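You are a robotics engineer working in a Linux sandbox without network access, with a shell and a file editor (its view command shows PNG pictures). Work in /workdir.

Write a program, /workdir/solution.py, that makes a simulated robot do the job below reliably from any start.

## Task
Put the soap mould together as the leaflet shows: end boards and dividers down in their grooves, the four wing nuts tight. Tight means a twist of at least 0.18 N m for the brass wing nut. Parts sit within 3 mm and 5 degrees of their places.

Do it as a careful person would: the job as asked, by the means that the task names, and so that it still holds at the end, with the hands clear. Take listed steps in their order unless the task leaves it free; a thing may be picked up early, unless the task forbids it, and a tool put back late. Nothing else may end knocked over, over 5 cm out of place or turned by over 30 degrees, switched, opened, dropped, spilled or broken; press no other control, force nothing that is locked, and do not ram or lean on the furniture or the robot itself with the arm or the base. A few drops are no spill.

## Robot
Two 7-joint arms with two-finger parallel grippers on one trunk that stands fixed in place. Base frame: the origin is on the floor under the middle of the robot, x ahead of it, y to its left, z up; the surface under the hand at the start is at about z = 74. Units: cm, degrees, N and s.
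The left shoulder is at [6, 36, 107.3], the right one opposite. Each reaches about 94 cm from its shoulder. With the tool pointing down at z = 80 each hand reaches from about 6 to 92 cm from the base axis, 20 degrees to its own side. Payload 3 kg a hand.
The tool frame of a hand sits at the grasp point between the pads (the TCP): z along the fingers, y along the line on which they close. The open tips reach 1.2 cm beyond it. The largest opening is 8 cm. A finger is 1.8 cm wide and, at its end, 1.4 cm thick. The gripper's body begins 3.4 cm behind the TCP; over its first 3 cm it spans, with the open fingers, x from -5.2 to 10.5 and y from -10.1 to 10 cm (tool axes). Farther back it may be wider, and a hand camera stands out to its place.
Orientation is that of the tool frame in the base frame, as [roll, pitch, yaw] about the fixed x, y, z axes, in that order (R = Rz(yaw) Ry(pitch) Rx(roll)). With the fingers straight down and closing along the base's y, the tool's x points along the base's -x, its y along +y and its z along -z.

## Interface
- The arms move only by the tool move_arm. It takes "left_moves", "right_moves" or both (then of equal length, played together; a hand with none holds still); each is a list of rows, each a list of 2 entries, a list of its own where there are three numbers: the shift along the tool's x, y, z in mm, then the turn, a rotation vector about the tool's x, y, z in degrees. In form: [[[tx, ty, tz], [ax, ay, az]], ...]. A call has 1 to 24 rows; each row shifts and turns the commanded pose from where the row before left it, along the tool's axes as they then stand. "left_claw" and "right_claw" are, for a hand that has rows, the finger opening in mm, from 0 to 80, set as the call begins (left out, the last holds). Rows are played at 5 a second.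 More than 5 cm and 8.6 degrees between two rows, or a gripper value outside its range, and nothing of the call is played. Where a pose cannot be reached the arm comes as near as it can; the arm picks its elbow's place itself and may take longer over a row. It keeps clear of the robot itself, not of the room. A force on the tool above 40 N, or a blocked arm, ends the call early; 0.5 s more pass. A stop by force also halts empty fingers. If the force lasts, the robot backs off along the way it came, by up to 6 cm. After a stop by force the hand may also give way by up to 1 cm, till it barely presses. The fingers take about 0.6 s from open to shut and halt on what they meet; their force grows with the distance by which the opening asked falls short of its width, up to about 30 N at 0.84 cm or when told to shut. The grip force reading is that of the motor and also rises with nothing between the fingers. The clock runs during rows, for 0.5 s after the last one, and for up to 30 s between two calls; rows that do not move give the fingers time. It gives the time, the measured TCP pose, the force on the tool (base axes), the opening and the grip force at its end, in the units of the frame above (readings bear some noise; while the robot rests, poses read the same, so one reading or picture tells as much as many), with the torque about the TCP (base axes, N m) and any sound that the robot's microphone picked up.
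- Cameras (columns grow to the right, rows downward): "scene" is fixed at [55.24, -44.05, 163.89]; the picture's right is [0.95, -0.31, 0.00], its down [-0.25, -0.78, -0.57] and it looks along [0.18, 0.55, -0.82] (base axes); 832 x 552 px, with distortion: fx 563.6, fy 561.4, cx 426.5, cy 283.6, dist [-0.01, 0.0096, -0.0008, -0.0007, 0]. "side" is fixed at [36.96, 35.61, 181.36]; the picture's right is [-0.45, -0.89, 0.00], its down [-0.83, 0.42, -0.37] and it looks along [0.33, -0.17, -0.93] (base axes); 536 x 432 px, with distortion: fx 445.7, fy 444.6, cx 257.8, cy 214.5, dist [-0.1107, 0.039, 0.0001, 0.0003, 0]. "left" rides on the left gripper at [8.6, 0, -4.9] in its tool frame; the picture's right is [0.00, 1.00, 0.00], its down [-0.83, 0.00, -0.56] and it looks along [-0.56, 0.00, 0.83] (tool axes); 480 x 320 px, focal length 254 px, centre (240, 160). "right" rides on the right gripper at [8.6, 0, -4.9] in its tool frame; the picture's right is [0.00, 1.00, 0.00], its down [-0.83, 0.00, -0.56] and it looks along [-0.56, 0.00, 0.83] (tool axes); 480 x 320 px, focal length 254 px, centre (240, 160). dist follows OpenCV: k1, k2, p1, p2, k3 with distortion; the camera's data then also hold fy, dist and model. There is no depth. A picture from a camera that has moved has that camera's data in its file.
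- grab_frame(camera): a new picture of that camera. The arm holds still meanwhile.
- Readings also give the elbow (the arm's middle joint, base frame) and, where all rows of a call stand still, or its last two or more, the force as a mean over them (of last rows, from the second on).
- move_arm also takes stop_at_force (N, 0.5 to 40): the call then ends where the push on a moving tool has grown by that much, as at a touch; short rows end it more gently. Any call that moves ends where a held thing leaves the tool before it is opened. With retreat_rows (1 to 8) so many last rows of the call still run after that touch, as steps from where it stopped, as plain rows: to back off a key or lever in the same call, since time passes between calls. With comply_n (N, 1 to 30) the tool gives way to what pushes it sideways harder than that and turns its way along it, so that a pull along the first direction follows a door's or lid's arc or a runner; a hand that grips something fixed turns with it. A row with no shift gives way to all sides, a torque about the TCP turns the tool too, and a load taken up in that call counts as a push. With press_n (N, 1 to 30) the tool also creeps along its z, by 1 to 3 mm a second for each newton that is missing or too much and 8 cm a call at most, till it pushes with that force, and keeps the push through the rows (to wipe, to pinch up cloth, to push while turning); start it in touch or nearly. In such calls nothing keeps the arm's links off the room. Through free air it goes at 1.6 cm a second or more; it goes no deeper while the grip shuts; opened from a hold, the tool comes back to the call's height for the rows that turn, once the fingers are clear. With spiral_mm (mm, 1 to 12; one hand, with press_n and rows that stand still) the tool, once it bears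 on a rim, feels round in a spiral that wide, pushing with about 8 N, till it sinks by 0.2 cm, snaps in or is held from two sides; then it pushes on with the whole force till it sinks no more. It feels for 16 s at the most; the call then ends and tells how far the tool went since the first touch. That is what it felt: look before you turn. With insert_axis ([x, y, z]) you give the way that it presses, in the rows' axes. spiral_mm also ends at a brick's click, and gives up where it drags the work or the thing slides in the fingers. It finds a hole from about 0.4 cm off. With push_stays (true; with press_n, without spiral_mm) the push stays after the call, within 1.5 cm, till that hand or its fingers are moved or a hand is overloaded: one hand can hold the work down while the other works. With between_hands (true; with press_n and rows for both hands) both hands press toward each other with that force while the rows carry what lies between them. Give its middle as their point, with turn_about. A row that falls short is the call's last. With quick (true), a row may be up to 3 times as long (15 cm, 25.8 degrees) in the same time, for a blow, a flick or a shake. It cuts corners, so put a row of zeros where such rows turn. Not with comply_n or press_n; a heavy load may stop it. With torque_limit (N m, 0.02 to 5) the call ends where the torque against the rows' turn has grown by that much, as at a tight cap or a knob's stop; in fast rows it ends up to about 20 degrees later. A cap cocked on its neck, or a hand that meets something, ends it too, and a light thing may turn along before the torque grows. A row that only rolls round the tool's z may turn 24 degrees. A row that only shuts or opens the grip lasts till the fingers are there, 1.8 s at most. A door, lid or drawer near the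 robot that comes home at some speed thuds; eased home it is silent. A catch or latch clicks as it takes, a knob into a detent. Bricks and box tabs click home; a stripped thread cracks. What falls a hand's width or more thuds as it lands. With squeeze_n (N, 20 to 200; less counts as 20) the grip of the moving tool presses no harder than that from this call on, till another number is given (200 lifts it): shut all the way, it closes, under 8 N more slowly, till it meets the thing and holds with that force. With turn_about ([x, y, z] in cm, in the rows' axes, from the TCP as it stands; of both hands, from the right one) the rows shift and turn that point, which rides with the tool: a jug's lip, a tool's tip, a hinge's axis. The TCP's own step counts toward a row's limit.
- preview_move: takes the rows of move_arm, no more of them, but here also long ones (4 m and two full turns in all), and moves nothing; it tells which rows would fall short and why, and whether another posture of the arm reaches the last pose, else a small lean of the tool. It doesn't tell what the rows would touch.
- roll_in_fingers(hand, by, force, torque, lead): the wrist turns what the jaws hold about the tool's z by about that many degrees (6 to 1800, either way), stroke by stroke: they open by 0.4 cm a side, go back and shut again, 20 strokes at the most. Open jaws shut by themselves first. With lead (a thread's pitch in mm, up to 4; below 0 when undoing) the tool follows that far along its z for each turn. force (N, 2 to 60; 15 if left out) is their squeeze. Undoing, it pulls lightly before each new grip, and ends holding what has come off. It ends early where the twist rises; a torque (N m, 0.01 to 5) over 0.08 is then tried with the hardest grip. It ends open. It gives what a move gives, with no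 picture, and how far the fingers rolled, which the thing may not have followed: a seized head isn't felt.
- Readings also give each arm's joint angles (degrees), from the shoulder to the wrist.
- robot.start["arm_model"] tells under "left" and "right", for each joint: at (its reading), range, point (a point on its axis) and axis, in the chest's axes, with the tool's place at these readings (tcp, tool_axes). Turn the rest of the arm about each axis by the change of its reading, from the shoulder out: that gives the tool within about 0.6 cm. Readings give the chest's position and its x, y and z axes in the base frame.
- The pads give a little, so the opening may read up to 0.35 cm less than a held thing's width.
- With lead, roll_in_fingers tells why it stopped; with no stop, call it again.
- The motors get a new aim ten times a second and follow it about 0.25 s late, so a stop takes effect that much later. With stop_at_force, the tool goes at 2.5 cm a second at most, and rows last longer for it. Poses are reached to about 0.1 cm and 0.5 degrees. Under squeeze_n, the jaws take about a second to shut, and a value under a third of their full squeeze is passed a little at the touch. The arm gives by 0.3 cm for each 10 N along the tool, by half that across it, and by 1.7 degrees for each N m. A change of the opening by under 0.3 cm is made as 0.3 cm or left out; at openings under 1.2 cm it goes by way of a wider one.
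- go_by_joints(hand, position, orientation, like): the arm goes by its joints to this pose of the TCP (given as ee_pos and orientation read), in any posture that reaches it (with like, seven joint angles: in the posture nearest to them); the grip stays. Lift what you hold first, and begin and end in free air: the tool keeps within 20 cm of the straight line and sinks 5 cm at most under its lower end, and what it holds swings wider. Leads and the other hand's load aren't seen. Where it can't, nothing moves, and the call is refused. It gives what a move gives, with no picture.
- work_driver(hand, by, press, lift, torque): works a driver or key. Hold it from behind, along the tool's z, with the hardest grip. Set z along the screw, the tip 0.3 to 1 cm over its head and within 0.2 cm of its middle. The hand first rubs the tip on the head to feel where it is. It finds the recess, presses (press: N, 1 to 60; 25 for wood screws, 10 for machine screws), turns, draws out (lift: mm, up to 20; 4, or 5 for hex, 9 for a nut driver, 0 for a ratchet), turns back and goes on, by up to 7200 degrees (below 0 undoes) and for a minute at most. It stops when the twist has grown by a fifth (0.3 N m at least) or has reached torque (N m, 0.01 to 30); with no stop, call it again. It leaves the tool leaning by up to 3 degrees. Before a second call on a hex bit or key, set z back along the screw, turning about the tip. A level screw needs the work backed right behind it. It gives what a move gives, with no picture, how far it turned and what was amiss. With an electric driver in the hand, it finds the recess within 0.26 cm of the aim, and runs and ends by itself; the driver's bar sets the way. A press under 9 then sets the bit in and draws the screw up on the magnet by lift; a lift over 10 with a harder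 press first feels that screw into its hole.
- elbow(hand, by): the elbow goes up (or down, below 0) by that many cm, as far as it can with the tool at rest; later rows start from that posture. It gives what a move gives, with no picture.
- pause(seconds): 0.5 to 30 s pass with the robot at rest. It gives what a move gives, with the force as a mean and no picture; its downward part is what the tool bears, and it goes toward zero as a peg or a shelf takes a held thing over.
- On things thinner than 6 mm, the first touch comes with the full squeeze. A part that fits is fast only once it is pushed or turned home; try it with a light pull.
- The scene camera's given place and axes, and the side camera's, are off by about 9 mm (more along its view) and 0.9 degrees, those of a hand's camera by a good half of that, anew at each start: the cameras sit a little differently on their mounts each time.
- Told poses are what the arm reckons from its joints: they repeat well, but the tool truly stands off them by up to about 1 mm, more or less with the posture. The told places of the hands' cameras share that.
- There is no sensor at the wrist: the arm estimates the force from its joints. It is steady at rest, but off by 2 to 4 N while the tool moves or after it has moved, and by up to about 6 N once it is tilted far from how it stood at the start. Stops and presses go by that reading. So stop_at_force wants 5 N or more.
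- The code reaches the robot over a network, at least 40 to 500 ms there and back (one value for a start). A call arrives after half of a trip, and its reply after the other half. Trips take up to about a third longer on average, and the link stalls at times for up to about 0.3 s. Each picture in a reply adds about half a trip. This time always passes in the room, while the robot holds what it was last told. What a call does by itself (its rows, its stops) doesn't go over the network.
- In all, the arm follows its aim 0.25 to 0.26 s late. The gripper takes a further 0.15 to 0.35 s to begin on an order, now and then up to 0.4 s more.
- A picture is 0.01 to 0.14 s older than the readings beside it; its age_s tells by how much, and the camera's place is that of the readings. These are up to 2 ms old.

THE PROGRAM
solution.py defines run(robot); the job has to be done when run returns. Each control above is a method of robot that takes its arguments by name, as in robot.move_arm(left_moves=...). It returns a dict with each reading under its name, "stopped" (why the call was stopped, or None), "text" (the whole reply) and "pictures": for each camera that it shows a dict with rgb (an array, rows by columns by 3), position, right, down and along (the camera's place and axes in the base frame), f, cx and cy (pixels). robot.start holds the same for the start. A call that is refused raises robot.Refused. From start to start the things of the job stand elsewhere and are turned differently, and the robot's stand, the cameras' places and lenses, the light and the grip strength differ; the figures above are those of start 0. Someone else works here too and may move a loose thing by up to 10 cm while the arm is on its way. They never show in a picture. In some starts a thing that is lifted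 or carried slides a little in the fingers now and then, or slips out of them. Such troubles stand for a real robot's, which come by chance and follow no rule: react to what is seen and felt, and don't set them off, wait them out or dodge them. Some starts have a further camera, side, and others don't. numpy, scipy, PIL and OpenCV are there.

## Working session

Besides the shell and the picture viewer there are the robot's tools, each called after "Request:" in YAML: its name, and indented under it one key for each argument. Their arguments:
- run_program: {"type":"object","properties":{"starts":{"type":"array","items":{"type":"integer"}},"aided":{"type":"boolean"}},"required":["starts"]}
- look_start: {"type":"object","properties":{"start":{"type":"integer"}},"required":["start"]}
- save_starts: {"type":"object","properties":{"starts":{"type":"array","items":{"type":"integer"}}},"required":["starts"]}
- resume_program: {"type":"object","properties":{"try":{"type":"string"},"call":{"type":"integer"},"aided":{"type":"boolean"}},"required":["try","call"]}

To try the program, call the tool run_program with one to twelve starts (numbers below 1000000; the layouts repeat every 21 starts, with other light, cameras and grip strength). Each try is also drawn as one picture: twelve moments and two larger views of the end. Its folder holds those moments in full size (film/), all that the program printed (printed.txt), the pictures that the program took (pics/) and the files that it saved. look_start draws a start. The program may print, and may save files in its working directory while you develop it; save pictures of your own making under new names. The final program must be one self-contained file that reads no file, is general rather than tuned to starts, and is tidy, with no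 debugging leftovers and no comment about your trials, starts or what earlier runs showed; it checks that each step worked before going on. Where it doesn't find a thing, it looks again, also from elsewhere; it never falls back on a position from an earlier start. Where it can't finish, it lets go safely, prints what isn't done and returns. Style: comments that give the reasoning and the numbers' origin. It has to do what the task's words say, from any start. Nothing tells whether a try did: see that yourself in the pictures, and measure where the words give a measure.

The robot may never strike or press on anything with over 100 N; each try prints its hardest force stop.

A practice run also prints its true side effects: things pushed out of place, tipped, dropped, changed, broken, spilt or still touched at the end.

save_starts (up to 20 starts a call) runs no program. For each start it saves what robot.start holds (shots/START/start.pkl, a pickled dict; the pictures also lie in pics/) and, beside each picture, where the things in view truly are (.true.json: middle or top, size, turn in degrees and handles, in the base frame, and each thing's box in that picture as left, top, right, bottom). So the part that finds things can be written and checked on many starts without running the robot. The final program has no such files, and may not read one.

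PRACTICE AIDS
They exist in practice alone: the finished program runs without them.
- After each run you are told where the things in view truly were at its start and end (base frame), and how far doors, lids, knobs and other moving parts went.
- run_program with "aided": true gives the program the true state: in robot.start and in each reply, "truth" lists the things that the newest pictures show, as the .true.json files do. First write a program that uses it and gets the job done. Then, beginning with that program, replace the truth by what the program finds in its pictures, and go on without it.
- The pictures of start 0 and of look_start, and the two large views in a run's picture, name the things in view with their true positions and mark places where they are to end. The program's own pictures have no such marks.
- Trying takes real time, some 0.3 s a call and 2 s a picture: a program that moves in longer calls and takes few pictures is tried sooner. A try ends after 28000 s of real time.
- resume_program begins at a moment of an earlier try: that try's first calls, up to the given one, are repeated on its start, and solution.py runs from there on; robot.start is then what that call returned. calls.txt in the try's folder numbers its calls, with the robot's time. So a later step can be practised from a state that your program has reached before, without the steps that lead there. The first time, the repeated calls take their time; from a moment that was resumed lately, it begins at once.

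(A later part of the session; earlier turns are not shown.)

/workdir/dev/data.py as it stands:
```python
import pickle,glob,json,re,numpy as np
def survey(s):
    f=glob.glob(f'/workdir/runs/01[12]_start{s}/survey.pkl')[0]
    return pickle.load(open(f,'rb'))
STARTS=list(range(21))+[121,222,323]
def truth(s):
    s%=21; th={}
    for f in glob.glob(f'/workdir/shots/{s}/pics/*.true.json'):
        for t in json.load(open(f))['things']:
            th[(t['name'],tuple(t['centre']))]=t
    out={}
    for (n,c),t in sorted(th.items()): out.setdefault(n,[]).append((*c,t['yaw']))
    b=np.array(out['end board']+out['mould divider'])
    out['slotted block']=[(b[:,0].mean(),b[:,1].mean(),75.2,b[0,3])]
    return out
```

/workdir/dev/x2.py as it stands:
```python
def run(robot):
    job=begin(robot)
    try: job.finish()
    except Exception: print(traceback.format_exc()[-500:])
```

```bash
cd /workdir; cat src/a_core.py src/b_arm.py
```

```text
"""Puts the soap mould together: sides, end boards, dividers, wing nuts.

Lengths are in cm and angles in degrees, in the robot's base frame.
"""
import itertools
from functools import cached_property, reduce

import cv2
import numpy as np
from scipy import ndimage, sparse
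from scipy.optimize import least_squares
from scipy.sparse.csgraph import dijkstra
from scipy.spatial import ConvexHull
from scipy.spatial.distance import cdist
from scipy.spatial.transform import Rotation

# ---------------------------------------------------------------- the parts
# Sizes as measured in rectified close-ups. The mould's own x runs along it.
TABLE = 74.0
BASE_SIZE = (30.0, 13.2, 1.8)
STUD_X, STUD_Y, STUD_RADIUS, STUD_HEIGHT = 12.8, 4.7, 0.4, 7.7
SIDE_SIZE = (28.8, 2.4, 5.2)
HOLE_RADIUS = 0.45
GROOVE_X = (-10.3, -6.0, -2.0, 2.0, 6.0, 10.3)
GROOVE_WIDTH = (1.12, 0.52, 0.52, 0.52, 0.52, 1.12)
GROOVE_DEPTH = 0.5
BLOCK_SIZE = (24.0, 9.0, 2.4)
SLOT_X = (-10.0, -6.0, -2.0, 2.0, 6.0, 10.0)
SLOT_FLOOR = 0.8
END_SIZE = (1.0, 7.8, 5.2)
DIVIDER_SIZE = (0.4, 7.8, 5.2)
TAB_WIDTH, TAB_HEIGHT = 3.6, 1.8
FLOOR = TABLE + BASE_SIZE[2]
RIM = FLOOR + SIDE_SIZE[2]
STUD_TOP = TABLE + STUD_HEIGHT
# The nut's frame: origin in its bearing face, x along the wings, z up the thread.
WING_TIP = np.array([0.0, 0.0, 1.45])
NUT_SPAN = 3.8
# How it lies, on both wings or on its body and one wing: its axis' lean, its roll, its middle's height.
NUT_RESTS = ((114.0, 0.0, 0.6), (95.0, 12.0, 0.68), (95.0, -12.0, 0.68))
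PITCH = 0.125

UP = np.array([0.0, 0.0, 1.0])
STILL = [[0.0, 0.0, 0.0], [0.0, 0.0, 0.0]]


class Failed(Exception):
    """A step did not work; the message says which."""


# ---------------------------------------------------------------- geometry
def unit(v):
    return v / np.maximum(np.linalg.norm(v, axis=-1, keepdims=True), 1e-12)


def wrap(angle, period=360.0):
    return (angle + period / 2) % period - period / 2


def turn(vector):
    return Rotation.from_rotvec(vector, degrees=True).as_matrix()


def turn_vector(R):
    return Rotation.from_matrix(R).as_rotvec(degrees=True)


def heading(v):
    return np.degrees(np.arctan2(v[..., 1], v[..., 0]))


def down(yaw, tilt=0.0):
    """Fingers down. At yaw 0 the camera is on the robot's side and looks ahead;
    a tilt above 0 swings the fingers toward the camera and so raises it."""
    return turn([0, 0, yaw]) @ np.diag([-1.0, 1.0, -1.0]) @ turn([0, tilt, 0])


class Pose:
    def __init__(self, p=(0.0, 0.0, 0.0), R=np.eye(3)):
        self.p, self.R = np.array(p, float), np.array(R, float)

    @staticmethod
    def flat(x, y, z, yaw):
        return Pose([x, y, z], turn([0, 0, yaw]))

    def __matmul__(self, other):
        return Pose(self.p + self.R @ other.p, self.R @ other.R)

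    def __call__(self, points):
        return np.asarray(points, float) @ self.R.T + self.p

    def inverse(self):
        return Pose(-self.R.T @ self.p, self.R.T)

    def shifted(self, by):
        return Pose(self.p + by, self.R)

    def raised(self, by):
        return self.shifted(by * UP)

    def at_height(self, z):
        return self.raised(z - self.p[2])

    @property
    def yaw(self):
        return heading(self.R[:, 0])

    @property
    def lean(self):
        return np.degrees(np.arccos(np.clip(self.R[2, 2], -1, 1)))

    @property
    def tool_lean(self):
        """The rotation vector that swings fingers pointing straight down to where these point."""
        axis = np.cross(-UP, self.R[:, 2])
        return unit(axis) * np.degrees(np.arctan2(np.linalg.norm(axis), -self.R[2, 2]))

    @property
    def tool_yaw(self):
        """The yaw of `down` that is left once the lean is taken out."""
        x, y = self.R[:, 0], self.R[:, 1]
        return np.degrees(np.arctan2(-x[1] - y[0], y[1] - x[0]))

    def gap(self, other):
        """Distance and angle to another pose."""
        return np.linalg.norm(self.p - other.p), np.linalg.norm(turn_vector(self.R.T @ other.R))


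# The hand camera's nominal place in the tool frame; its columns are right, down, along.
MOUNT = Pose([8.6, 0.0, -4.9], [[0, -0.82688, -0.56238], [1, 0, 0], [0, -0.56238, 0.82688]])


# ---------------------------------------------------------------- kinematics
class Kinematics:
    """The arm as robot.start describes it, to judge poses before going there."""

    # Upper arm and forearm add up to 71.9 cm; near that the arm steers poorly.
    EASY_REACH, UTMOST_REACH = 70.6, 71.6
    # So far from the shoulder the fingers still point straight down, with 1 cm in hand.
    UPRIGHT_REACH = 78.3

    def __init__(self, model, chest):
        self.at = np.array(model['at'])
        self.low, self.high = np.array(model['range']).T + [[6], [-6]]
        # The wrist stays unflipped.
        self.low[4], self.high[4] = -100, 100
        self.points = chest(model['point'])
        self.axes = unit(np.array(model['axis']) @ chest.R.T)
        self.tool = chest @ Pose(model['tcp'], np.array(model['tool_axes']).T)
        self.shoulder = self.points[0]
        # Which way the first and last joints turn the hand about the vertical; the arms are mirror images.
        self.swing, self.spin = np.sign(self.axes[[0, 6], 2])

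    def wrist_angle(self, p, yaw):
        """The last joint's angle for fingers that point down with this yaw."""
        middle = (self.low[6] + self.high[6]) / 2
        return middle + wrap(self.spin * (yaw - heading(p[..., :2] - self.shoulder[:2])) - middle)

    def radius(self, p):
        return np.linalg.norm(p[..., :2] - self.shoulder[:2], axis=-1)

    def reaches_upright(self, p, yaw):
        angle = self.wrist_angle(p, yaw)
        return (self.radius(p) < self.UPRIGHT_REACH) & (angle > self.low[6]) & (angle < self.high[6])

    def forward(self, q):
        R, t = np.tile(np.eye(3), (len(q), 1, 1)), np.zeros((len(q), 3))
        points, axes = [], []
        for point, axis, angle in zip(self.points, self.axes, (q - self.at).T):
            points.append(R @ point + t)
            axes.append(R @ axis)
            R = R @ turn(angle[:, None] * axis)
            t = points[-1] - R @ point
        return R @ self.tool.p + t, R @ self.tool.R, np.stack(points, 1), np.stack(axes, 1)

    def solve(self, poses):
        """Elbow-up joint angles for each pose and the wrist's distance from the shoulder, infinite out of range."""
        p, R = np.array([x.p for x in poses]), np.array([x.R for x in poses])
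        q = np.tile([0.0, 40.0, 0.0, 95.0, 0.0, 45.0, 0.0], (len(p), 1))
        q[:, 0] = self.swing * heading(p - self.shoulder)
        q[:, 6] = upright = self.wrist_angle(p, np.array([x.tool_yaw for x in poses]))
        for _ in range(20):
            tcp, axes_now, points, axes = self.forward(q)
            error = np.c_[p - tcp, 30 * np.radians(turn_vector(R @ axes_now.transpose(0, 2, 1)))]
            size = np.linalg.norm(error, axis=1)
            J = np.concatenate([np.cross(axes, tcp[:, None] - points), 30 * axes], 2)
            J[:, 2] = 0
            step = error * np.minimum(1, 15 / np.maximum(size, 1e-9))[:, None]
            dq = J @ np.linalg.solve(J.transpose(0, 2, 1) @ J + 2 * np.eye(6), step[..., None])
            q = q + np.degrees(dq[..., 0])
        stretch = np.linalg.norm(points[:, 4] - self.shoulder, axis=1)
        inside = ((q > self.low) & (q < self.high)).all(1) & (upright > self.low[6]) & (upright < self.high[6])
        return q, np.where((size < 0.1) & inside, stretch, np.inf)

    def within(self, q, stretch, strained=False):
        """Unless strained, the elbow and the wrist both keep a bend."""
        return stretch < self.UTMOST_REACH if strained else (stretch < self.EASY_REACH) & (q[:, 5] > 12)

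    def reaches(self, pose):
        return self.within(*self.solve([pose]))[0]

    def forearm(self, q):
        """Points on the forearm's end, which lies beside the wrist toward the other arm and is 11 cm thick.

        It swings down with the elbow's drift, so it counts the thicker the farther out.
        """
        _, _, points, axes = self.forward(q)
        back, inward = -self.swing * axes[:, 4], self.swing * axes[:, 5]
        local = np.array([[x, s, z] for s in (-6, -2, 2, 6, 10, 13) for along in (0, 5)
                          for x, z in circle(along, 0, 5.5 + 0.2 * max(s, 0))])
        return points[:, 4:5] + local @ np.stack([back, inward, np.cross(back, inward)], 1)


# ---------------------------------------------------------------- one arm
# The tallest thing in the work area is a divider in the mould.
SKYLINE = FLOOR + DIVIDER_SIZE[2] + TAB_HEIGHT


def line(start, goal, step=4.5, swing=8.0, twist=None, level=True):
    """Poses along a straight line; `twist` is the whole turn about the vertical.

    With `level` the hand's lean turns with it, so that what it holds stays upright.
    Without, the lean keeps its bearing, which is what keeps far poses within reach.
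    """
    twist = wrap(goal.tool_yaw - start.tool_yaw) if twist is None else twist
    carry = twist if level else 0.0
    lean, last_lean = start.tool_lean, turn([0, 0, -carry]) @ goal.tool_lean
    angle = np.hypot(twist, np.linalg.norm(last_lean - lean)) + 0.3 * min(abs(twist), np.linalg.norm(last_lean - lean))
    count = max(1, int(np.ceil(max(np.linalg.norm(goal.p - start.p) / step, angle / swing))))
    return [Pose(start.p + t * (goal.p - start.p),
                 turn(turn([0, 0, t * carry]) @ (lean + t * (last_lean - lean))) @ down(start.tool_yaw + t * twist))
            for t in np.arange(1, count + 1) / count]


class Arm:
    """Moves one hand. Rows are relative, so the commanded pose is kept here as `aim`."""

    def __init__(self, robot, name):
        self.robot, self.name = robot, name
        start = robot.start
        chest = Pose(start['chest position'], np.array(start['chest axes']).T)
        self.kinematics = Kinematics(start['arm_model'][name], chest)
        self.camera = Camera()
        self.load = self.hold = self.gripped = self.sighted = self.origin = None
        self.bias = np.zeros(3)
        self.read(start)
        self.look()
        self.aim = self.pose

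    def read(self, reply):
        name = self.name
        R = Rotation.from_euler('xyz', reply[name + '_orientation'], degrees=True).as_matrix()
        self.told = np.array(reply[name + '_ee_pos'])
        self.pose = Pose(self.told + self.bias, R)
        self.joints = np.array(reply[name + '_joint angles'])
        self.opening = reply[name + '_opening']
        self.force = np.array(reply[name + '_contact_force'])
        self.torque = np.array(reply[name + '_wrist_torque'])
        self.stopped = reply['stopped']

    def look(self):
        """A picture. Its camera data give the tool's pose more finely than the readings do."""
        picture = self.robot.grab_frame(camera=self.name)['pictures'][self.name]
        view = View(picture, self.camera, self.opening)
        self.pose = view.tool
        self.bias += 0.3 * (view.tool.p - self.told - self.bias)
        return view

    def play(self, poses, claw=None, **options):
        """One row for each pose. Returns False if the robot ended the rows early."""
        if claw is not None:
            options[self.name + '_claw'] = 10.0 * claw
        for first in range(0, len(poses), 24):
            rows = []
            for pose in poses[first:first + 24]:
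                step = self.aim.inverse() @ pose
                # The robot takes shifts in tenths of a mm; what is rounded off goes into the next row.
                shift, angles = np.round(10 * step.p, 1), np.round(turn_vector(step.R), 2)
                rows.append([shift.tolist(), angles.tolist()])
                self.aim = self.aim @ Pose(shift / 10, turn(angles))
            self.read(self.robot.move_arm(**{self.name + '_moves': rows}, **options))
            if self.stopped:
                self.aim = self.pose
                return False
        return True

    def move(self, goal, step=4.5, swing=8.0, settle=0, **options):
        return self.play(line(self.aim, goal, step, swing) + [goal] * settle, **options)

    def roll(self, angle):
        """About the fingers' own axis, for which a row may be 24 degrees long."""
        count = int(abs(angle) / 23) + 1
        return self.play([self.aim @ Pose(R=turn([0, 0, angle * min(k + 1, count) / count])) for k in range(count + 1)])

    def first_yaw(self, p):
        """The yaw, over p, from which the wrist has its whole range left for tightening."""
        arm = self.kinematics
        return heading(p - arm.shoulder) + max(arm.spin * arm.low[6], arm.spin * arm.high[6]) - 4

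    def turn_left(self):
        """How much farther the wrist can turn the tightening way."""
        arm = self.kinematics
        return arm.spin * self.joints[6] - min(arm.spin * arm.low[6], arm.spin * arm.high[6])

    def screw(self, axis, angle, sink=0.0, **options):
        """Clockwise about the vertical through a point."""
        count = int(np.ceil(angle / 8))
        return self.play([Pose(axis - sink * t * UP, turn([0, 0, -angle * t])) @ self.aim.shifted(-axis)
                          for t in np.arange(1, count + 1) / count], **options)

    def twist_to(self, goal):
        """The turn about the vertical that gets there without passing the wrist's end stop."""
        arm = self.kinematics
        ends = [arm.spin * arm.wrist_angle(x.p, x.tool_yaw) + heading(x.p - arm.shoulder) for x in (self.aim, goal)]
        return ends[1] - ends[0]

    def clear_height(self):
        """The TCP's height at which the fingers and their load pass 1 cm over everything."""
        if self.load is None:
            return SKYLINE + 3.0
        lowest = np.concatenate([self.aim(solid) for solid in self.load.solids()])[:, 2].min()
        return SKYLINE + max(2.5, self.aim.p[2] - lowest + 1.0)

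    def travel(self, goal, height=None, claw=None):
        """Up to a clear height, across, and straight down."""
        height = height or self.clear_height()
        start, end = (x.at_height(max(x.p[2], height)) for x in (self.aim, goal))
        poses = line(self.aim, start, 2.5) if start.p[2] > self.aim.p[2] + 0.01 else []
        poses += line(start, end, twist=self.twist_to(goal), level=self.load is not None and self.load.shape is not NUT)
        descent = line(end, goal, 2.5) if end.p[2] > goal.p[2] + 0.01 else []
        if np.linalg.norm(goal.tool_lean) < 18:
            self.play(poses + [end] + descent + descent[-1:], claw)
        elif self.play(poses + [end], claw):
            # Behind a leaning hand the forearm comes low, and lower still with a drooping elbow.
            if abs(self.joints[2]) > 8:
                self.read(self.robot.elbow(hand=self.name, by=10))
            self.play(descent + [goal])
        if (np.array(self.pose.gap(goal)) > [1.5, 3.0]).any():
            self.aim = self.pose
            raise Failed(f'the {self.name} arm did not get to {np.round(goal.p, 1)}: {self.stopped}')
        # After a stop `aim` is only as good as a reading, and a slight twist in it adds up over a long
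        # way. In free air the tool stands within 1.2 mm of its true aim, which tells that error.
        shift, angles = self.pose.p - self.aim.p, turn_vector(self.pose.R @ self.aim.R.T)
        if np.linalg.norm(shift) > 0.12:
            self.aim = Pose(self.pose.p, turn(0.5 * angles) @ self.aim.R)

    def grip(self, opening, rows=4):
        self.play([self.aim] * rows, claw=opening)
        return self.opening

    @property
    def astray(self):
        """Whether the elbow has drifted so far that a shoulder joint may come to its end."""
        return self.joints[1] < 0 or abs(self.joints[2]) > 40

    def park(self):
        """Out of the other arm's way, with the elbow up and the upper arm leaning forward."""
        place = Pose([62.0, 56.0 * np.sign(self.kinematics.shoulder[1]), 100.0], down(0))
        if self.aim.gap(place)[0] > 0.5:
            top = self.aim.at_height(max(self.aim.p[2], SKYLINE + 9))
            self.play(line(self.aim, top, 2.5) + line(top, place, twist=self.twist_to(place), level=False))
        if self.astray or self.pose.gap(place)[0] > 1.0:
            like = self.kinematics.solve([place])[0][0]
            self.read(self.robot.go_by_joints(hand=self.name, position=place.p.tolist(),
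                                              orientation=[180.0, 0.0, 180.0], like=like.tolist()))
            self.aim = place
```

```bash
cd /workdir/dev; cat harness.py | head -70; cat py; cat lib.py | head -80; (python3 t_fall.py 037_start1/survey_170 037_start14/survey_203 | grep -v add) 2>&1 | tail -20
```

```text
# ================= dev harness
import pickle,sys,os,time,io
np.set_printoptions(precision=2,suppress=True,linewidth=200)
class Proxy:
    def __init__(s,robot,n=0): s.r=robot; s.n=n; s.start=robot.start; s.Refused=robot.Refused; s.clock=0; s.truth={}
    def __getattr__(s,k):
        f=getattr(s.r,k)
        def g(**kw):
            s.n+=1; out=f(**kw); s.clock=out.get('clock',s.clock); s.last=out
            if k=='move_arm': s.lastmove=out
            return out
        return g
SHAPES=dict(BASE=BASE,SIDE=SIDE,END=END,DIVIDER=DIVIDER,NUT=NUT,BLOCK=BLOCK)
class Pk(pickle.Pickler):
    def persistent_id(s,o):
        if isinstance(o,Proxy): return 'robot'
        if isinstance(o,Shape): return [k for k,v in SHAPES.items() if v is o][0]
        if isinstance(o,type) and globals().get(o.__name__) is o and o.__module__==__name__: return 'class:'+o.__name__
        if isinstance(o,Grid): return 'grid:%r'%o.cell
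class Un(pickle.Unpickler):
    def persistent_load(s,i):
        if i=='robot': return PROXY
        if i.startswith('class:'): return globals()[i[6:]]
        if i.startswith('grid:'): return Grid(float(i[5:]))
        return SHAPES[i]
def dump(o,f):
    with open(f,'wb') as fh: Pk(fh).dump(o)
def load(f): return Un(open(f,'rb')).load()
def checkpoint(job,tag=''):
    dump((job,PROXY.n),f'state_{PROXY.n}.pkl'); print(f'[checkpoint {PROXY.n} t={PROXY.clock}] {tag}')
def begin(robot,state=None):
    global PROXY
    PROXY=Proxy(robot)
    if state:
        job,PROXY.n=load(state); return job
    return Job(PROXY)
import traceback
VERBOSE=True; OVERLAY=True; DUMP=True
def pstr(p): return f'{p.p} r{turn_vector(p.R if p.R[2,2]>-0.3 else p.R@np.diag([-1.,1,-1]))}'
_play=Arm.play
def play(self,poses,claw=None,**o):
    ok=_play(self,poses,claw,**o)
    if VERBOSE: print(f'{PROXY.n} t{PROXY.clock} {self.name[0]} {sys._getframe(1).f_code.co_name}<{sys._getframe(2).f_code.co_name} n{len(poses)} p{self.pose.p} e{self.pose.p-poses[-1].p} F{self.force} Tz{self.torque[2]} o{self.opening} q{self.joints.round().astype(int).tolist()}'.replace(', ',',')+(f' STOP {self.stopped[:70]}' if self.stopped else '')+''.join(' SOUND '+l for l in PROXY.lastmove['text'].split('\n') if 'sound' in l.lower() or 'hear' in l.lower()))
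    if ok and self.pose.gap(poses[-1])[0]>0.7: print('SHORT',self.joints,PROXY.lastmove['text'][:700])
    return ok
Arm.play=play
_fit=fit
def fit(things,views,scene,freedom=STANDING,reaches=TRACKING):
    if len(views)==1 and DUMP:
        v=views[0]; v2=object.__new__(View); v2.__dict__={k:x for k,x in v.__dict__.items() if k not in('colours','materials','clear','dbg')}
        v2.rgb=None; blob=io.BytesIO(); Pk(blob).dump((things,v2,scene,freedom,reaches))
        if not hasattr(v,'saved'): v.saved=PROXY.n; v.count=0; cv2.imwrite(f'v_{v.saved:04d}.png',v.rgb[...,::-1])
        open(f'v_{v.saved:04d}_{v.count}.pkl','wb').write(blob.getvalue()); v.count+=1
    before=things[0].pose; sh=_fit(things,views,scene,freedom,reaches); t=things[0]
    if len(views)==1:
        if VERBOSE: print(f'    fit {t.shape.name}{"+%d"%(len(things)-1) if len(things)>1 else ""} {"held" if t.holder else ""} share {sh:.2f} {pstr(t.pose)} d{t.pose.p-before.p} {turn_vector(t.pose.R@before.R.T)}')
        if OVERLAY:
            v=views[0]
            if not hasattr(v,'dbg'): v.dbg=cv2.resize(v.rgb,None,fx=2,fy=2,interpolation=cv2.INTER_CUBIC); v.num=PROXY.n
            for th in things:
                i,o,g=edge_offsets(v,th,[x for x in scene if x not in things]+things,0.2)
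                for p,oo in zip(v.project(th.seen_from(v)(th.shape.points[i])),o):
                    cv2.circle(v.dbg,tuple(np.round((p+.5)*2-.5).astype(int)),1,(0,255,0) if abs(oo)<1.5 else (255,0,255),-1)
            cv2.imwrite(f'fit_{v.num:04d}.jpg',v.dbg[...,::-1])
    return sh
_find_all=Bench.find_all
def find_all(self,views):
    strip=[]
#!/bin/bash
# dev/py : run stdin with lib loaded
cd /workdir; { echo "import sys; sys.path.insert(0,'/workdir/dev'); from lib import *"; cat; } > /tmp/_t$$.py; python3 /tmp/_t$$.py "$@"
import glob,sys,time,pickle
sys.path.insert(0,'/workdir/dev')
_src=''.join(open(f).read() for f in sorted(glob.glob('/workdir/src/*.py')))
open('/tmp/lib_src.py','w').write(_src)
exec(compile(_src,'/tmp/lib_src.py','exec'))
from data import *
np.set_printoptions(precision=3,suppress=True,linewidth=160)
from PIL import Image
cals=pickle.load(open('/workdir/dev/cals.pkl','rb'))
def cam(s,h):
    c=Camera(); p,R,w=cals[s,h]; c.offset=Pose(p,R); c.white=w; c.seated=True; return c
def sviews(s):
    d=survey(s); out=[]
    for h in('left','right'):
        c=cam(s,h); out+=[View(p,c,o) for p,o in d[h]]
    return out
def true_things(s):
    T=truth(s); o=[]
    x,y,z,a=T['mould base'][0]; o.append(Thing(BASE,Pose.flat(x,y,TABLE,a)))
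    for x,y,z,a in T['mould side']: o.append(Thing(SIDE,Pose.flat(x,y,TABLE,a)))
    x,y,z,a=T['slotted block'][0]; o.append(Thing(BLOCK,Pose.flat(x,y,TABLE,a)))
    for x,y,z,a in T['end board']: o.append(Thing(END,Pose.flat(x,y,TABLE+.8,a)))
    for x,y,z,a in T['mould divider']: o.append(Thing(DIVIDER,Pose.flat(x,y,TABLE+.8,a)))
    for x,y,z,a in T['brass wing nut']: o.append(Thing(NUT,lying_nut(x,y,a)))
    return o
class FakeArm:
    def __init__(s,name):
        d=survey(0)['start']; s.name=name; s.load=None
        s.kinematics=Kinematics(d['arm_model'][name],Pose(d['chest position'],np.array(d['chest axes']).T))
def true_bench(s):
    import os
    f=f'/tmp/table_{s}.pkl'; b=Bench()
    if not os.path.exists(f):
        b.find_table(sviews(s)); pickle.dump((b.front,b.right,b.left,b.backdrop),open(f,'wb'))
    b.front,b.right,b.left,b.backdrop=pickle.load(open(f,'rb'))
    b.things=true_things(s)
    return b
def draw(b,extra=(),scale=4):
    g=b.fine; im=np.full((int(66*scale),int(150*scale),3),120,np.uint8)
    P=lambda p:np.round((np.array([88-p[...,1],112-p[...,0]]).T)*scale).astype(np.int32)
    bd=cv2.resize(np.uint8((b.backdrop>74.1)|(b.inside(g.xy)<=0))[::-1,::-1],im.shape[1::-1]); im[bd>0]=60
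    for pts,col in extra: cv2.polylines(im,[P(np.array(pts))],True,col,1)
    for t in b.things:
        for so in t.solids(): cv2.fillConvexPoly(im,cv2.convexHull(P(so)),{'base':(90,50,40),'side':(230,180,120),'wing nut':(255,230,0),'slotted block':(70,40,30)}.get(t.shape.name,(255,255,255)))
    return im
SHAPES=dict(BASE=BASE,SIDE=SIDE,END=END,DIVIDER=DIVIDER,NUT=NUT,BLOCK=BLOCK)
class Un(pickle.Unpickler):
    def persistent_load(s,i):
        if i=='robot': return None
        if i.startswith('class:'): return globals()[i[6:]]
        if i.startswith('grid:'): return Grid(float(i[5:]))
        return SHAPES[i]
def load(f): return Un(open(f,'rb')).load()
def replay(run,n,k=0):
    things,v,scene,freedom,reaches=load(f'/workdir/runs/{run}/v_{n:04d}_{k}.pkl')
    v.rgb=cv2.imread(f'/workdir/runs/{run}/v_{n:04d}.png')[...,::-1].copy()
    return things,v,scene,freedom,reaches
def overlay(v,things,scene,z=3,reach=0.2):
    im=cv2.resize(v.rgb,None,fx=z,fy=z,interpolation=cv2.INTER_CUBIC)
    for th in things:
        i,o,g=edge_offsets(v,th,[x for x in scene if x not in things]+things,reach)
        for p,oo in zip(v.project(th.seen_from(v)(th.shape.points[i])),o):
            cv2.circle(im,tuple(np.round((p+.5)*z-.5).astype(int)),1,(0,255,0) if abs(oo)<1.5 else (255,0,255),-1)
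    return im
def pstr(p): return f'{p.p} r{turn_vector(p.R if p.R[2,2]>-0.3 else p.R@np.diag([-1.,1,-1]))}'
class Dry(Job):
    """Plans without a robot."""
    def __init__(s,b): s.bench=b; s.arms=s.left,s.right=[FakeArm('left'),FakeArm('right')]; s.tight=set(); s.tried=[]
def assemble(b,x,y,yaw,boards=True):
    b.base.pose=standing(x,y,yaw)
    for k,t in enumerate(b.all(SIDE)): t.seat=k; t.pose=b.base.pose@side_seat(k)
    if boards:
        for k,t in list(zip((0,5),b.all(END)))+list(zip((1,2,3,4),b.all(DIVIDER))): t.seat=k; t.pose=b.base.pose@board_seat(k)
    return b
  base [62.065  2.714 74.038] [0.83]
  brass [np.float32(0.31872755), np.float32(0.2598416), np.float32(0.07873755), np.float32(0.29839522)]
037_start1/survey_170 [('e', None), ('d', None), ('e', None)]
  t 4.8 (array([ 57.976, -24.587,  74.169]), array([ 0.002, -0.003,  1.   ]), array([ 0.976, -0.216, -0.003]))
  t 5.0 None
  base [62.063  3.688 73.984] [0.86]
  brass [np.float32(0.40001377), np.float32(0.16402568), np.float32(0.22703475), np.float32(0.23877747)]
037_start14/survey_203 [('d', 2), ('d', None), ('d', None), ('d', None)]
  t 4.0 (array([67.745,  4.394, 83.589]), array([ 0.049, -0.999,  0.002]), array([0.001, 0.002, 1.   ]))
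  t 4.3 (array([61.595, -7.597, 81.481]), array([-0.258, -0.966, -0.01 ]), array([ 0.753, -0.194, -0.629]))
```

View /tmp/s.png

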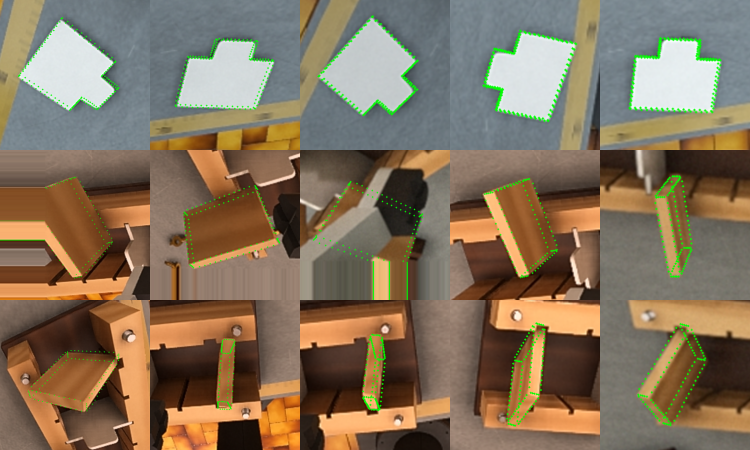

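```bash
cd /workdir; sed -n 70,120p dev/harness.py; cat dev/build.sh; ls runs/037_start1 runs/037_start14 | grep -v -E "^(v_|fit_)"; ls runs | tail -20; grep -h '! drop' runs/037_start*/log.txt
```

```text
    strip=[]
    for v in views:
        v2=object.__new__(View); v2.__dict__={k:x for k,x in v.__dict__.items() if k not in('colours','materials','clear','dbg')}; strip.append(v2)
    dump((strip,self),f'survey_{PROXY.n}.pkl'); t0=time.process_time()
    try: _find_all(self,views)
    finally: print(f'survey {PROXY.n} took {time.process_time()-t0:.1f}',[(t.shape.name,t.seat,t.middle.round(1).tolist()) for t in self.things])
Bench.find_all=find_all
def _wrap(name):
    f=getattr(Job,name)
    def g(self,*a,**k):
        print(f'== {name} {PROXY.n} t={PROXY.clock}',[x.shape.name if isinstance(x,Thing) else x.name if isinstance(x,(Arm,Shape)) else x for x in a if isinstance(x,(Thing,Arm,int,Shape))])
        if name in('mount_sides','insert_boards','fit_nuts','survey') and PROXY.n>5: dump((self,PROXY.n),f'state_{PROXY.n}.pkl')
        return f(self,*a,**k)
    setattr(Job,name,g)
for _n in 'survey slide find_mould mount_sides insert_boards fit_nuts take insert move_nut start_thread screw_down let_go'.split(): _wrap(_n)
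_print=print; _LOG=None
def print(*a,**k):
    global _LOG
    if _LOG is None: _LOG=open('log.txt','w')
    _print(*a,file=_LOG,flush=True)
    if a and isinstance(a[0],str) and (a[0].startswith('[') or a[0].startswith('!')) or sys._getframe(1).f_code.co_name in('run','finish','let_go'): _print(*a,f'({PROXY.n})')
#!/bin/bash
# build.sh main.py : dev build; prints go to log.txt in the run folder
cd /workdir; cat src/*.py dev/harness.py $1 > solution.py; python3 -m py_compile solution.py
runs/037_start1:
calls.txt
film
film.png
log.txt
pics
printed.txt
solution.py
state_132.pkl
state_170.pkl
state_43.pkl
survey_170.pkl
survey_43.pkl

runs/037_start14:
calls.txt
film
film.png
log.txt
pics
printed.txt
solution.py
state_164.pkl
state_203.pkl
state_43.pkl
survey_203.pkl
survey_43.pkl
032_start6
032_start8
033_start21
033_start24
033_start27
033_start32
033_start34
033_start38
034_start34
035_start21
035_start28
035_start31
035_start32
035_start34
035_start38
036_start34
037_start1
037_start14
037_start19
037_start4
! drop divider 10 4 11 [65.68 -6.19 90.62]
! drop divider 5 4 15 [ 79.1  -31.68  90.17]
! drop end board 3 4 13 [ 79.79 -39.46  86.51]
! drop end board 11 4 12 [ 64.06 -10.14  89.12]
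! drop end board 8 4 12 [70.28 -0.77 88.95]
! drop divider 2 4 14 [ 81.22 -26.9   85.64]
```

```bash
cd /workdir; ls; ls runs/037_start19 runs/037_start4 | grep -v -E "^(v_|fit_)"; cat runs/037_start19/printed.txt runs/037_start4/printed.txt | cut -c1-200 | head -40
```

```text
__pycache__
dev
pics
runs
shots
solution.py
src
start0
runs/037_start19:
calls.txt
film
film.png
log.txt
pics
printed.txt
solution.py
state_42.pkl
survey_42.pkl

runs/037_start4:
calls.txt
film
film.png
log.txt
pics
printed.txt
solution.py
state_43.pkl
survey_43.pkl
lf.name + '_moves': rows}, **options))
              ~~~~~~~~~~~~~~~~~~~^^^^^^^^^^^^^^^^^^^^^^^^^^^^^^^^^^^^^^^^^^^
  File "solution.py", line 1960, in g
    s.n+=1; out=f(**kw); s.clock=out.get('clock',s.clock); s.last=out
                ~^^^^^^
           ~~~~~~~~~~~~^^
Refused: row 1 steps farther than a row can; nothing moved
 (122)
lf.name + '_moves': rows}, **options))
              ~~~~~~~~~~~~~~~~~~~^^^^^^^^^^^^^^^^^^^^^^^^^^^^^^^^^^^^^^^^^^^
  File "solution.py", line 1960, in g
    s.n+=1; out=f(**kw); s.clock=out.get('clock',s.clock); s.last=out
                ~^^^^^^
           ~~~~~~~~~~~~^^
Refused: row 1 steps farther than a row can; nothing moved
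 (132)
```

```bash
cd /workdir; cat src/c_view.py
```

```text
# ---------------------------------------------------------------- pictures
MATERIALS = ('beech top', 'board top', 'brass', 'filled')


class Camera:
    """What differs from start to start in a hand camera: its seat and its colour cast."""

    def __init__(self):
        self.offset, self.seated = Pose(), False
        self.white = np.ones(3, np.float32)

    def calibrate(self, views):
        """Finds the seat at which the table's grain lines up between the views.

        Returns the number of patches that then agree to a pixel.
        """
        # Most of what the views show is the grey table.
        colour = np.median(np.concatenate([v.rgb[v.over_table()] for v in views]), 0)
        self.white = (colour / colour.mean()).astype(np.float32)
        origins, axes = np.array([v.told.p for v in views]), np.array([v.told.R for v in views])
        x = np.zeros(6)
        # The seat is off by up to 1.5 cm, so two views differ by up to 3 cm at first.
        for reach, scales in ((3.0, (8.0, 3.0, 1.0)), (0.5, (1.0, 0.5)), (0.4, (0.5,))):
            index, rays = self.matches(views, reach)
            if len(index) < 30:
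                return 0

            def misfit(x):
                origin = origins[index] + axes[index] @ x[:3]
                ray = np.einsum('nkij,nkj->nki', axes[index], rays @ turn(x[3:]).T)
                depth = (TABLE - origin[..., 2]) / ray[..., 2]
                hit = origin + depth[..., None] * ray
                return (hit[:, 0, :2] - hit[:, 1, :2]) * views[0].f / depth.mean(1, keepdims=True)

            for scale in np.repeat(scales, 3):
                weight = 1 / (1 + (misfit(x) ** 2).sum(1, keepdims=True) / scale ** 2)
                x = least_squares(lambda x: (weight * misfit(x)).ravel(), x, max_nfev=3).x
            self.offset = Pose(x[:3], turn(x[3:]))
        self.seated = True
        for view in views:
            del view.clear
        return int((np.linalg.norm(misfit(x), axis=1) < 1.0).sum())

    @staticmethod
    def matches(views, reach, cell=0.125, patch=40):
        """Pairs of views and the two rays on which they see one patch of bare table."""
        grid = Grid(cell)
        grains = []
        for view in views:
            bare = cv2.erode(np.float32(is_grey(view.colours) & view.clear), np.ones((7, 7)))
            grey = np.log(view.colours.mean(2) + 0.06) * bare
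            fine, coarse = (cv2.GaussianBlur(grey, (0, 0), s) / (cv2.GaussianBlur(bare, (0, 0), s) + 1e-4)
                            for s in (0.8, 5.0))
            grain = np.dstack([np.clip(fine - coarse, -0.05, 0.05) * bare, bare])
            grains.append(view.sample(grain, grid.points(TABLE)))
        pad = int(reach / cell)
        index, rays = [], []
        for row in range(pad, grid.shape[0] - patch - pad, patch):
            for column in range(pad, grid.shape[1] - patch - pad, patch):
                inner = np.s_[row:row + patch, column:column + patch]
                outer = np.s_[row - pad:row + patch + pad, column - pad:column + patch + pad]
                middle = grid.point(np.array([row, column]) + (patch - 1) / 2, TABLE)
                seeing = [k for k, grain in enumerate(grains) if grain[inner][..., 1].mean() > 0.7]
                for i, j in itertools.combinations(seeing, 2):
                    score = cv2.matchTemplate(grains[j][outer][..., 0], grains[i][inner][..., 0],
                                              cv2.TM_CCOEFF_NORMED)
                    peak = np.array(np.unravel_index(score.argmax(), score.shape))
                    if score.max() < 0.2 or peak.min() == 0 or peak.max() == 2 * pad:
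                        continue
                    r, c = peak
                    shift = peak - pad + [vertex(*score[r - 1:r + 2, c]), vertex(*score[r, c - 1:c + 2])]
                    places = middle, middle + np.append(cell * shift, 0)
                    index.append((i, j))
                    rays.append([views[k].rays(views[k].project(p)) for k, p in zip((i, j), places)])
        return np.array(index), np.array(rays)


def is_grey(colours):
    red, _, blue = np.moveaxis(cv2.GaussianBlur(colours, (0, 0), 1.5), -1, 0)
    return (np.abs(red - blue) < 0.06 * (red + blue)) & (red > 0.3 * np.median(red))


def ramp(values, zero, one):
    return np.clip((values - zero) / (one - zero), 0, 1)


def vertex(before, at, after):
    """Where the parabola through three samples peaks, from the middle one."""
    return 0.5 * (after - before) / np.maximum(2 * at - before - after, 1e-9)


class Grid:
    """Cells over the table; rows run along x and columns along y."""

    LOW, HIGH = np.array([46.0, -62.0]), np.array([112.0, 88.0])

    def __init__(self, cell):
        self.cell = cell
        self.shape = tuple(((self.HIGH - self.LOW) / cell).astype(int))
        self.xy = self.LOW + cell * np.moveaxis(np.indices(self.shape, np.float32), 0, -1)

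    def point(self, index, z):
        return np.append(self.LOW + self.cell * np.asarray(index), z)

    def cells(self, points):
        return np.clip(np.round((points[..., :2] - self.LOW) / self.cell), 0, np.array(self.shape) - 1).astype(np.int32)

    def points(self, z):
        return np.dstack([self.xy, np.full(self.shape, z)])


def finger_solids(opening):
    """Corner points, in the tool frame, of each finger's pad and of its link."""
    pad = [(0.0, 1.25), (1.4, 1.25), (0.0, -0.75), (1.55, -0.75)]
    link = [(0.8, -0.6), (1.6, -0.6), (1.9, -3.5), (3.6, -3.5)]
    return [np.array([[x, side * (opening / 2 + y), z] for x in (-0.95, 0.95) for y, z in outline])
            for side in (1, -1) for outline in (pad, link)]


class View:
    def __init__(self, picture, camera, opening):
        self.rgb, self.camera, self.opening = picture['rgb'], camera, opening
        u, _, vt = np.linalg.svd(np.array([picture['right'], picture['down'], picture['along']]).T)
        self.told = Pose(picture['position'], u @ vt)
        self.tool = self.told @ MOUNT.inverse()
        self.f = picture['f']
        # OpenCV counts from the middle of the first pixel.
        self.centre = np.array([picture['cx'], picture['cy']]) - 0.5
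        self.size = np.array(self.rgb.shape[1::-1])

    @property
    def pose(self):
        return self.told @ self.camera.offset

    def rays(self, pixels):
        return np.concatenate([(pixels - self.centre) / self.f, np.ones(pixels.shape[:-1] + (1,))], -1)

    def on_plane(self, rays, z):
        pose = self.pose
        rays = rays @ pose.R.T
        return pose.p + rays * ((z - pose.p[2]) / np.minimum(rays[..., 2:], -1e-3))

    def project(self, points):
        local = self.pose.inverse()(points)
        return self.centre + self.f * local[..., :2] / np.maximum(local[..., 2:], 0.5)

    def sample(self, image, points):
        """The image's values at a 2D array of places; zero outside the picture."""
        return cv2.remap(image, self.project(points).astype(np.float32), None, cv2.INTER_LINEAR)

    @cached_property
    def colours(self):
        """White-balanced, with the bare table at 1 whatever the exposure."""
        colours = self.rgb / self.camera.white
        table = colours[is_grey(colours) & self.over_table()]
        # The exposure puts the table at 100 to 180; 130 stands in where little of it shows.
        return colours / np.float32(np.median(table) if len(table) > 3000 else 130)

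    @cached_property
    def materials(self):
        """For each pixel, how surely it shows each of MATERIALS; and last, whether it is clear."""
        colours = cv2.GaussianBlur(self.colours, (0, 0), 0.7)
        red, green, blue = np.moveaxis(colours, -1, 0)
        # The limits lie between the ranges measured on the parts: yellow is 0 on the table,
        # 0.06 to 0.18 on walnut, 0.2 to 0.28 on beech and over 0.3 on brass.
        light, yellow, warm = colours.mean(2), (green - blue) / (red + 0.1), (red - green) / (red + 0.1)
        beech_top = ramp(light, 0.85, 1.05) * ramp(yellow, 0.1, 0.16) * ramp(yellow, 0.38, 0.32)
        board_top = np.maximum(beech_top, ramp(light, 1.15, 1.5))
        brass = ramp(yellow, 0.17, 0.31)
        filled = np.maximum(ramp(warm, 0.05, 0.12), ramp(light, 1.25, 1.45))
        return np.dstack([beech_top, board_top, brass, filled, np.ones_like(red)]) * self.clear[..., None]

    def over_table(self):
        """The pixels that point at the middle of the table, in front of the leaflet."""
        pixels = np.stack(np.meshgrid(*map(np.arange, self.size)), -1)
        x, y, _ = np.moveaxis(self.on_plane(self.rays(pixels), TABLE), -1, 0)
        return self.clear & (x > 62) & (x < 93) & (y > -48) & (y < 62)

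    @cached_property
    def clear(self):
        """The pixels that the fingers leave free."""
        mask = np.ones(self.rgb.shape[:2], np.uint8)
        for corners in finger_solids(self.opening):
            outline = cv2.convexHull(np.round(self.project(self.tool(corners))).astype(np.int32))
            cv2.fillConvexPoly(mask, outline, 0)
        # Until the camera's seat is known, the fingers may stand 30 pixels off.
        return cv2.erode(mask, np.ones((5, 5) if self.camera.seated else (61, 61))) > 0
```

```bash
cd /workdir; dev/build.sh dev/x2.py && echo built
```

```text
built
```

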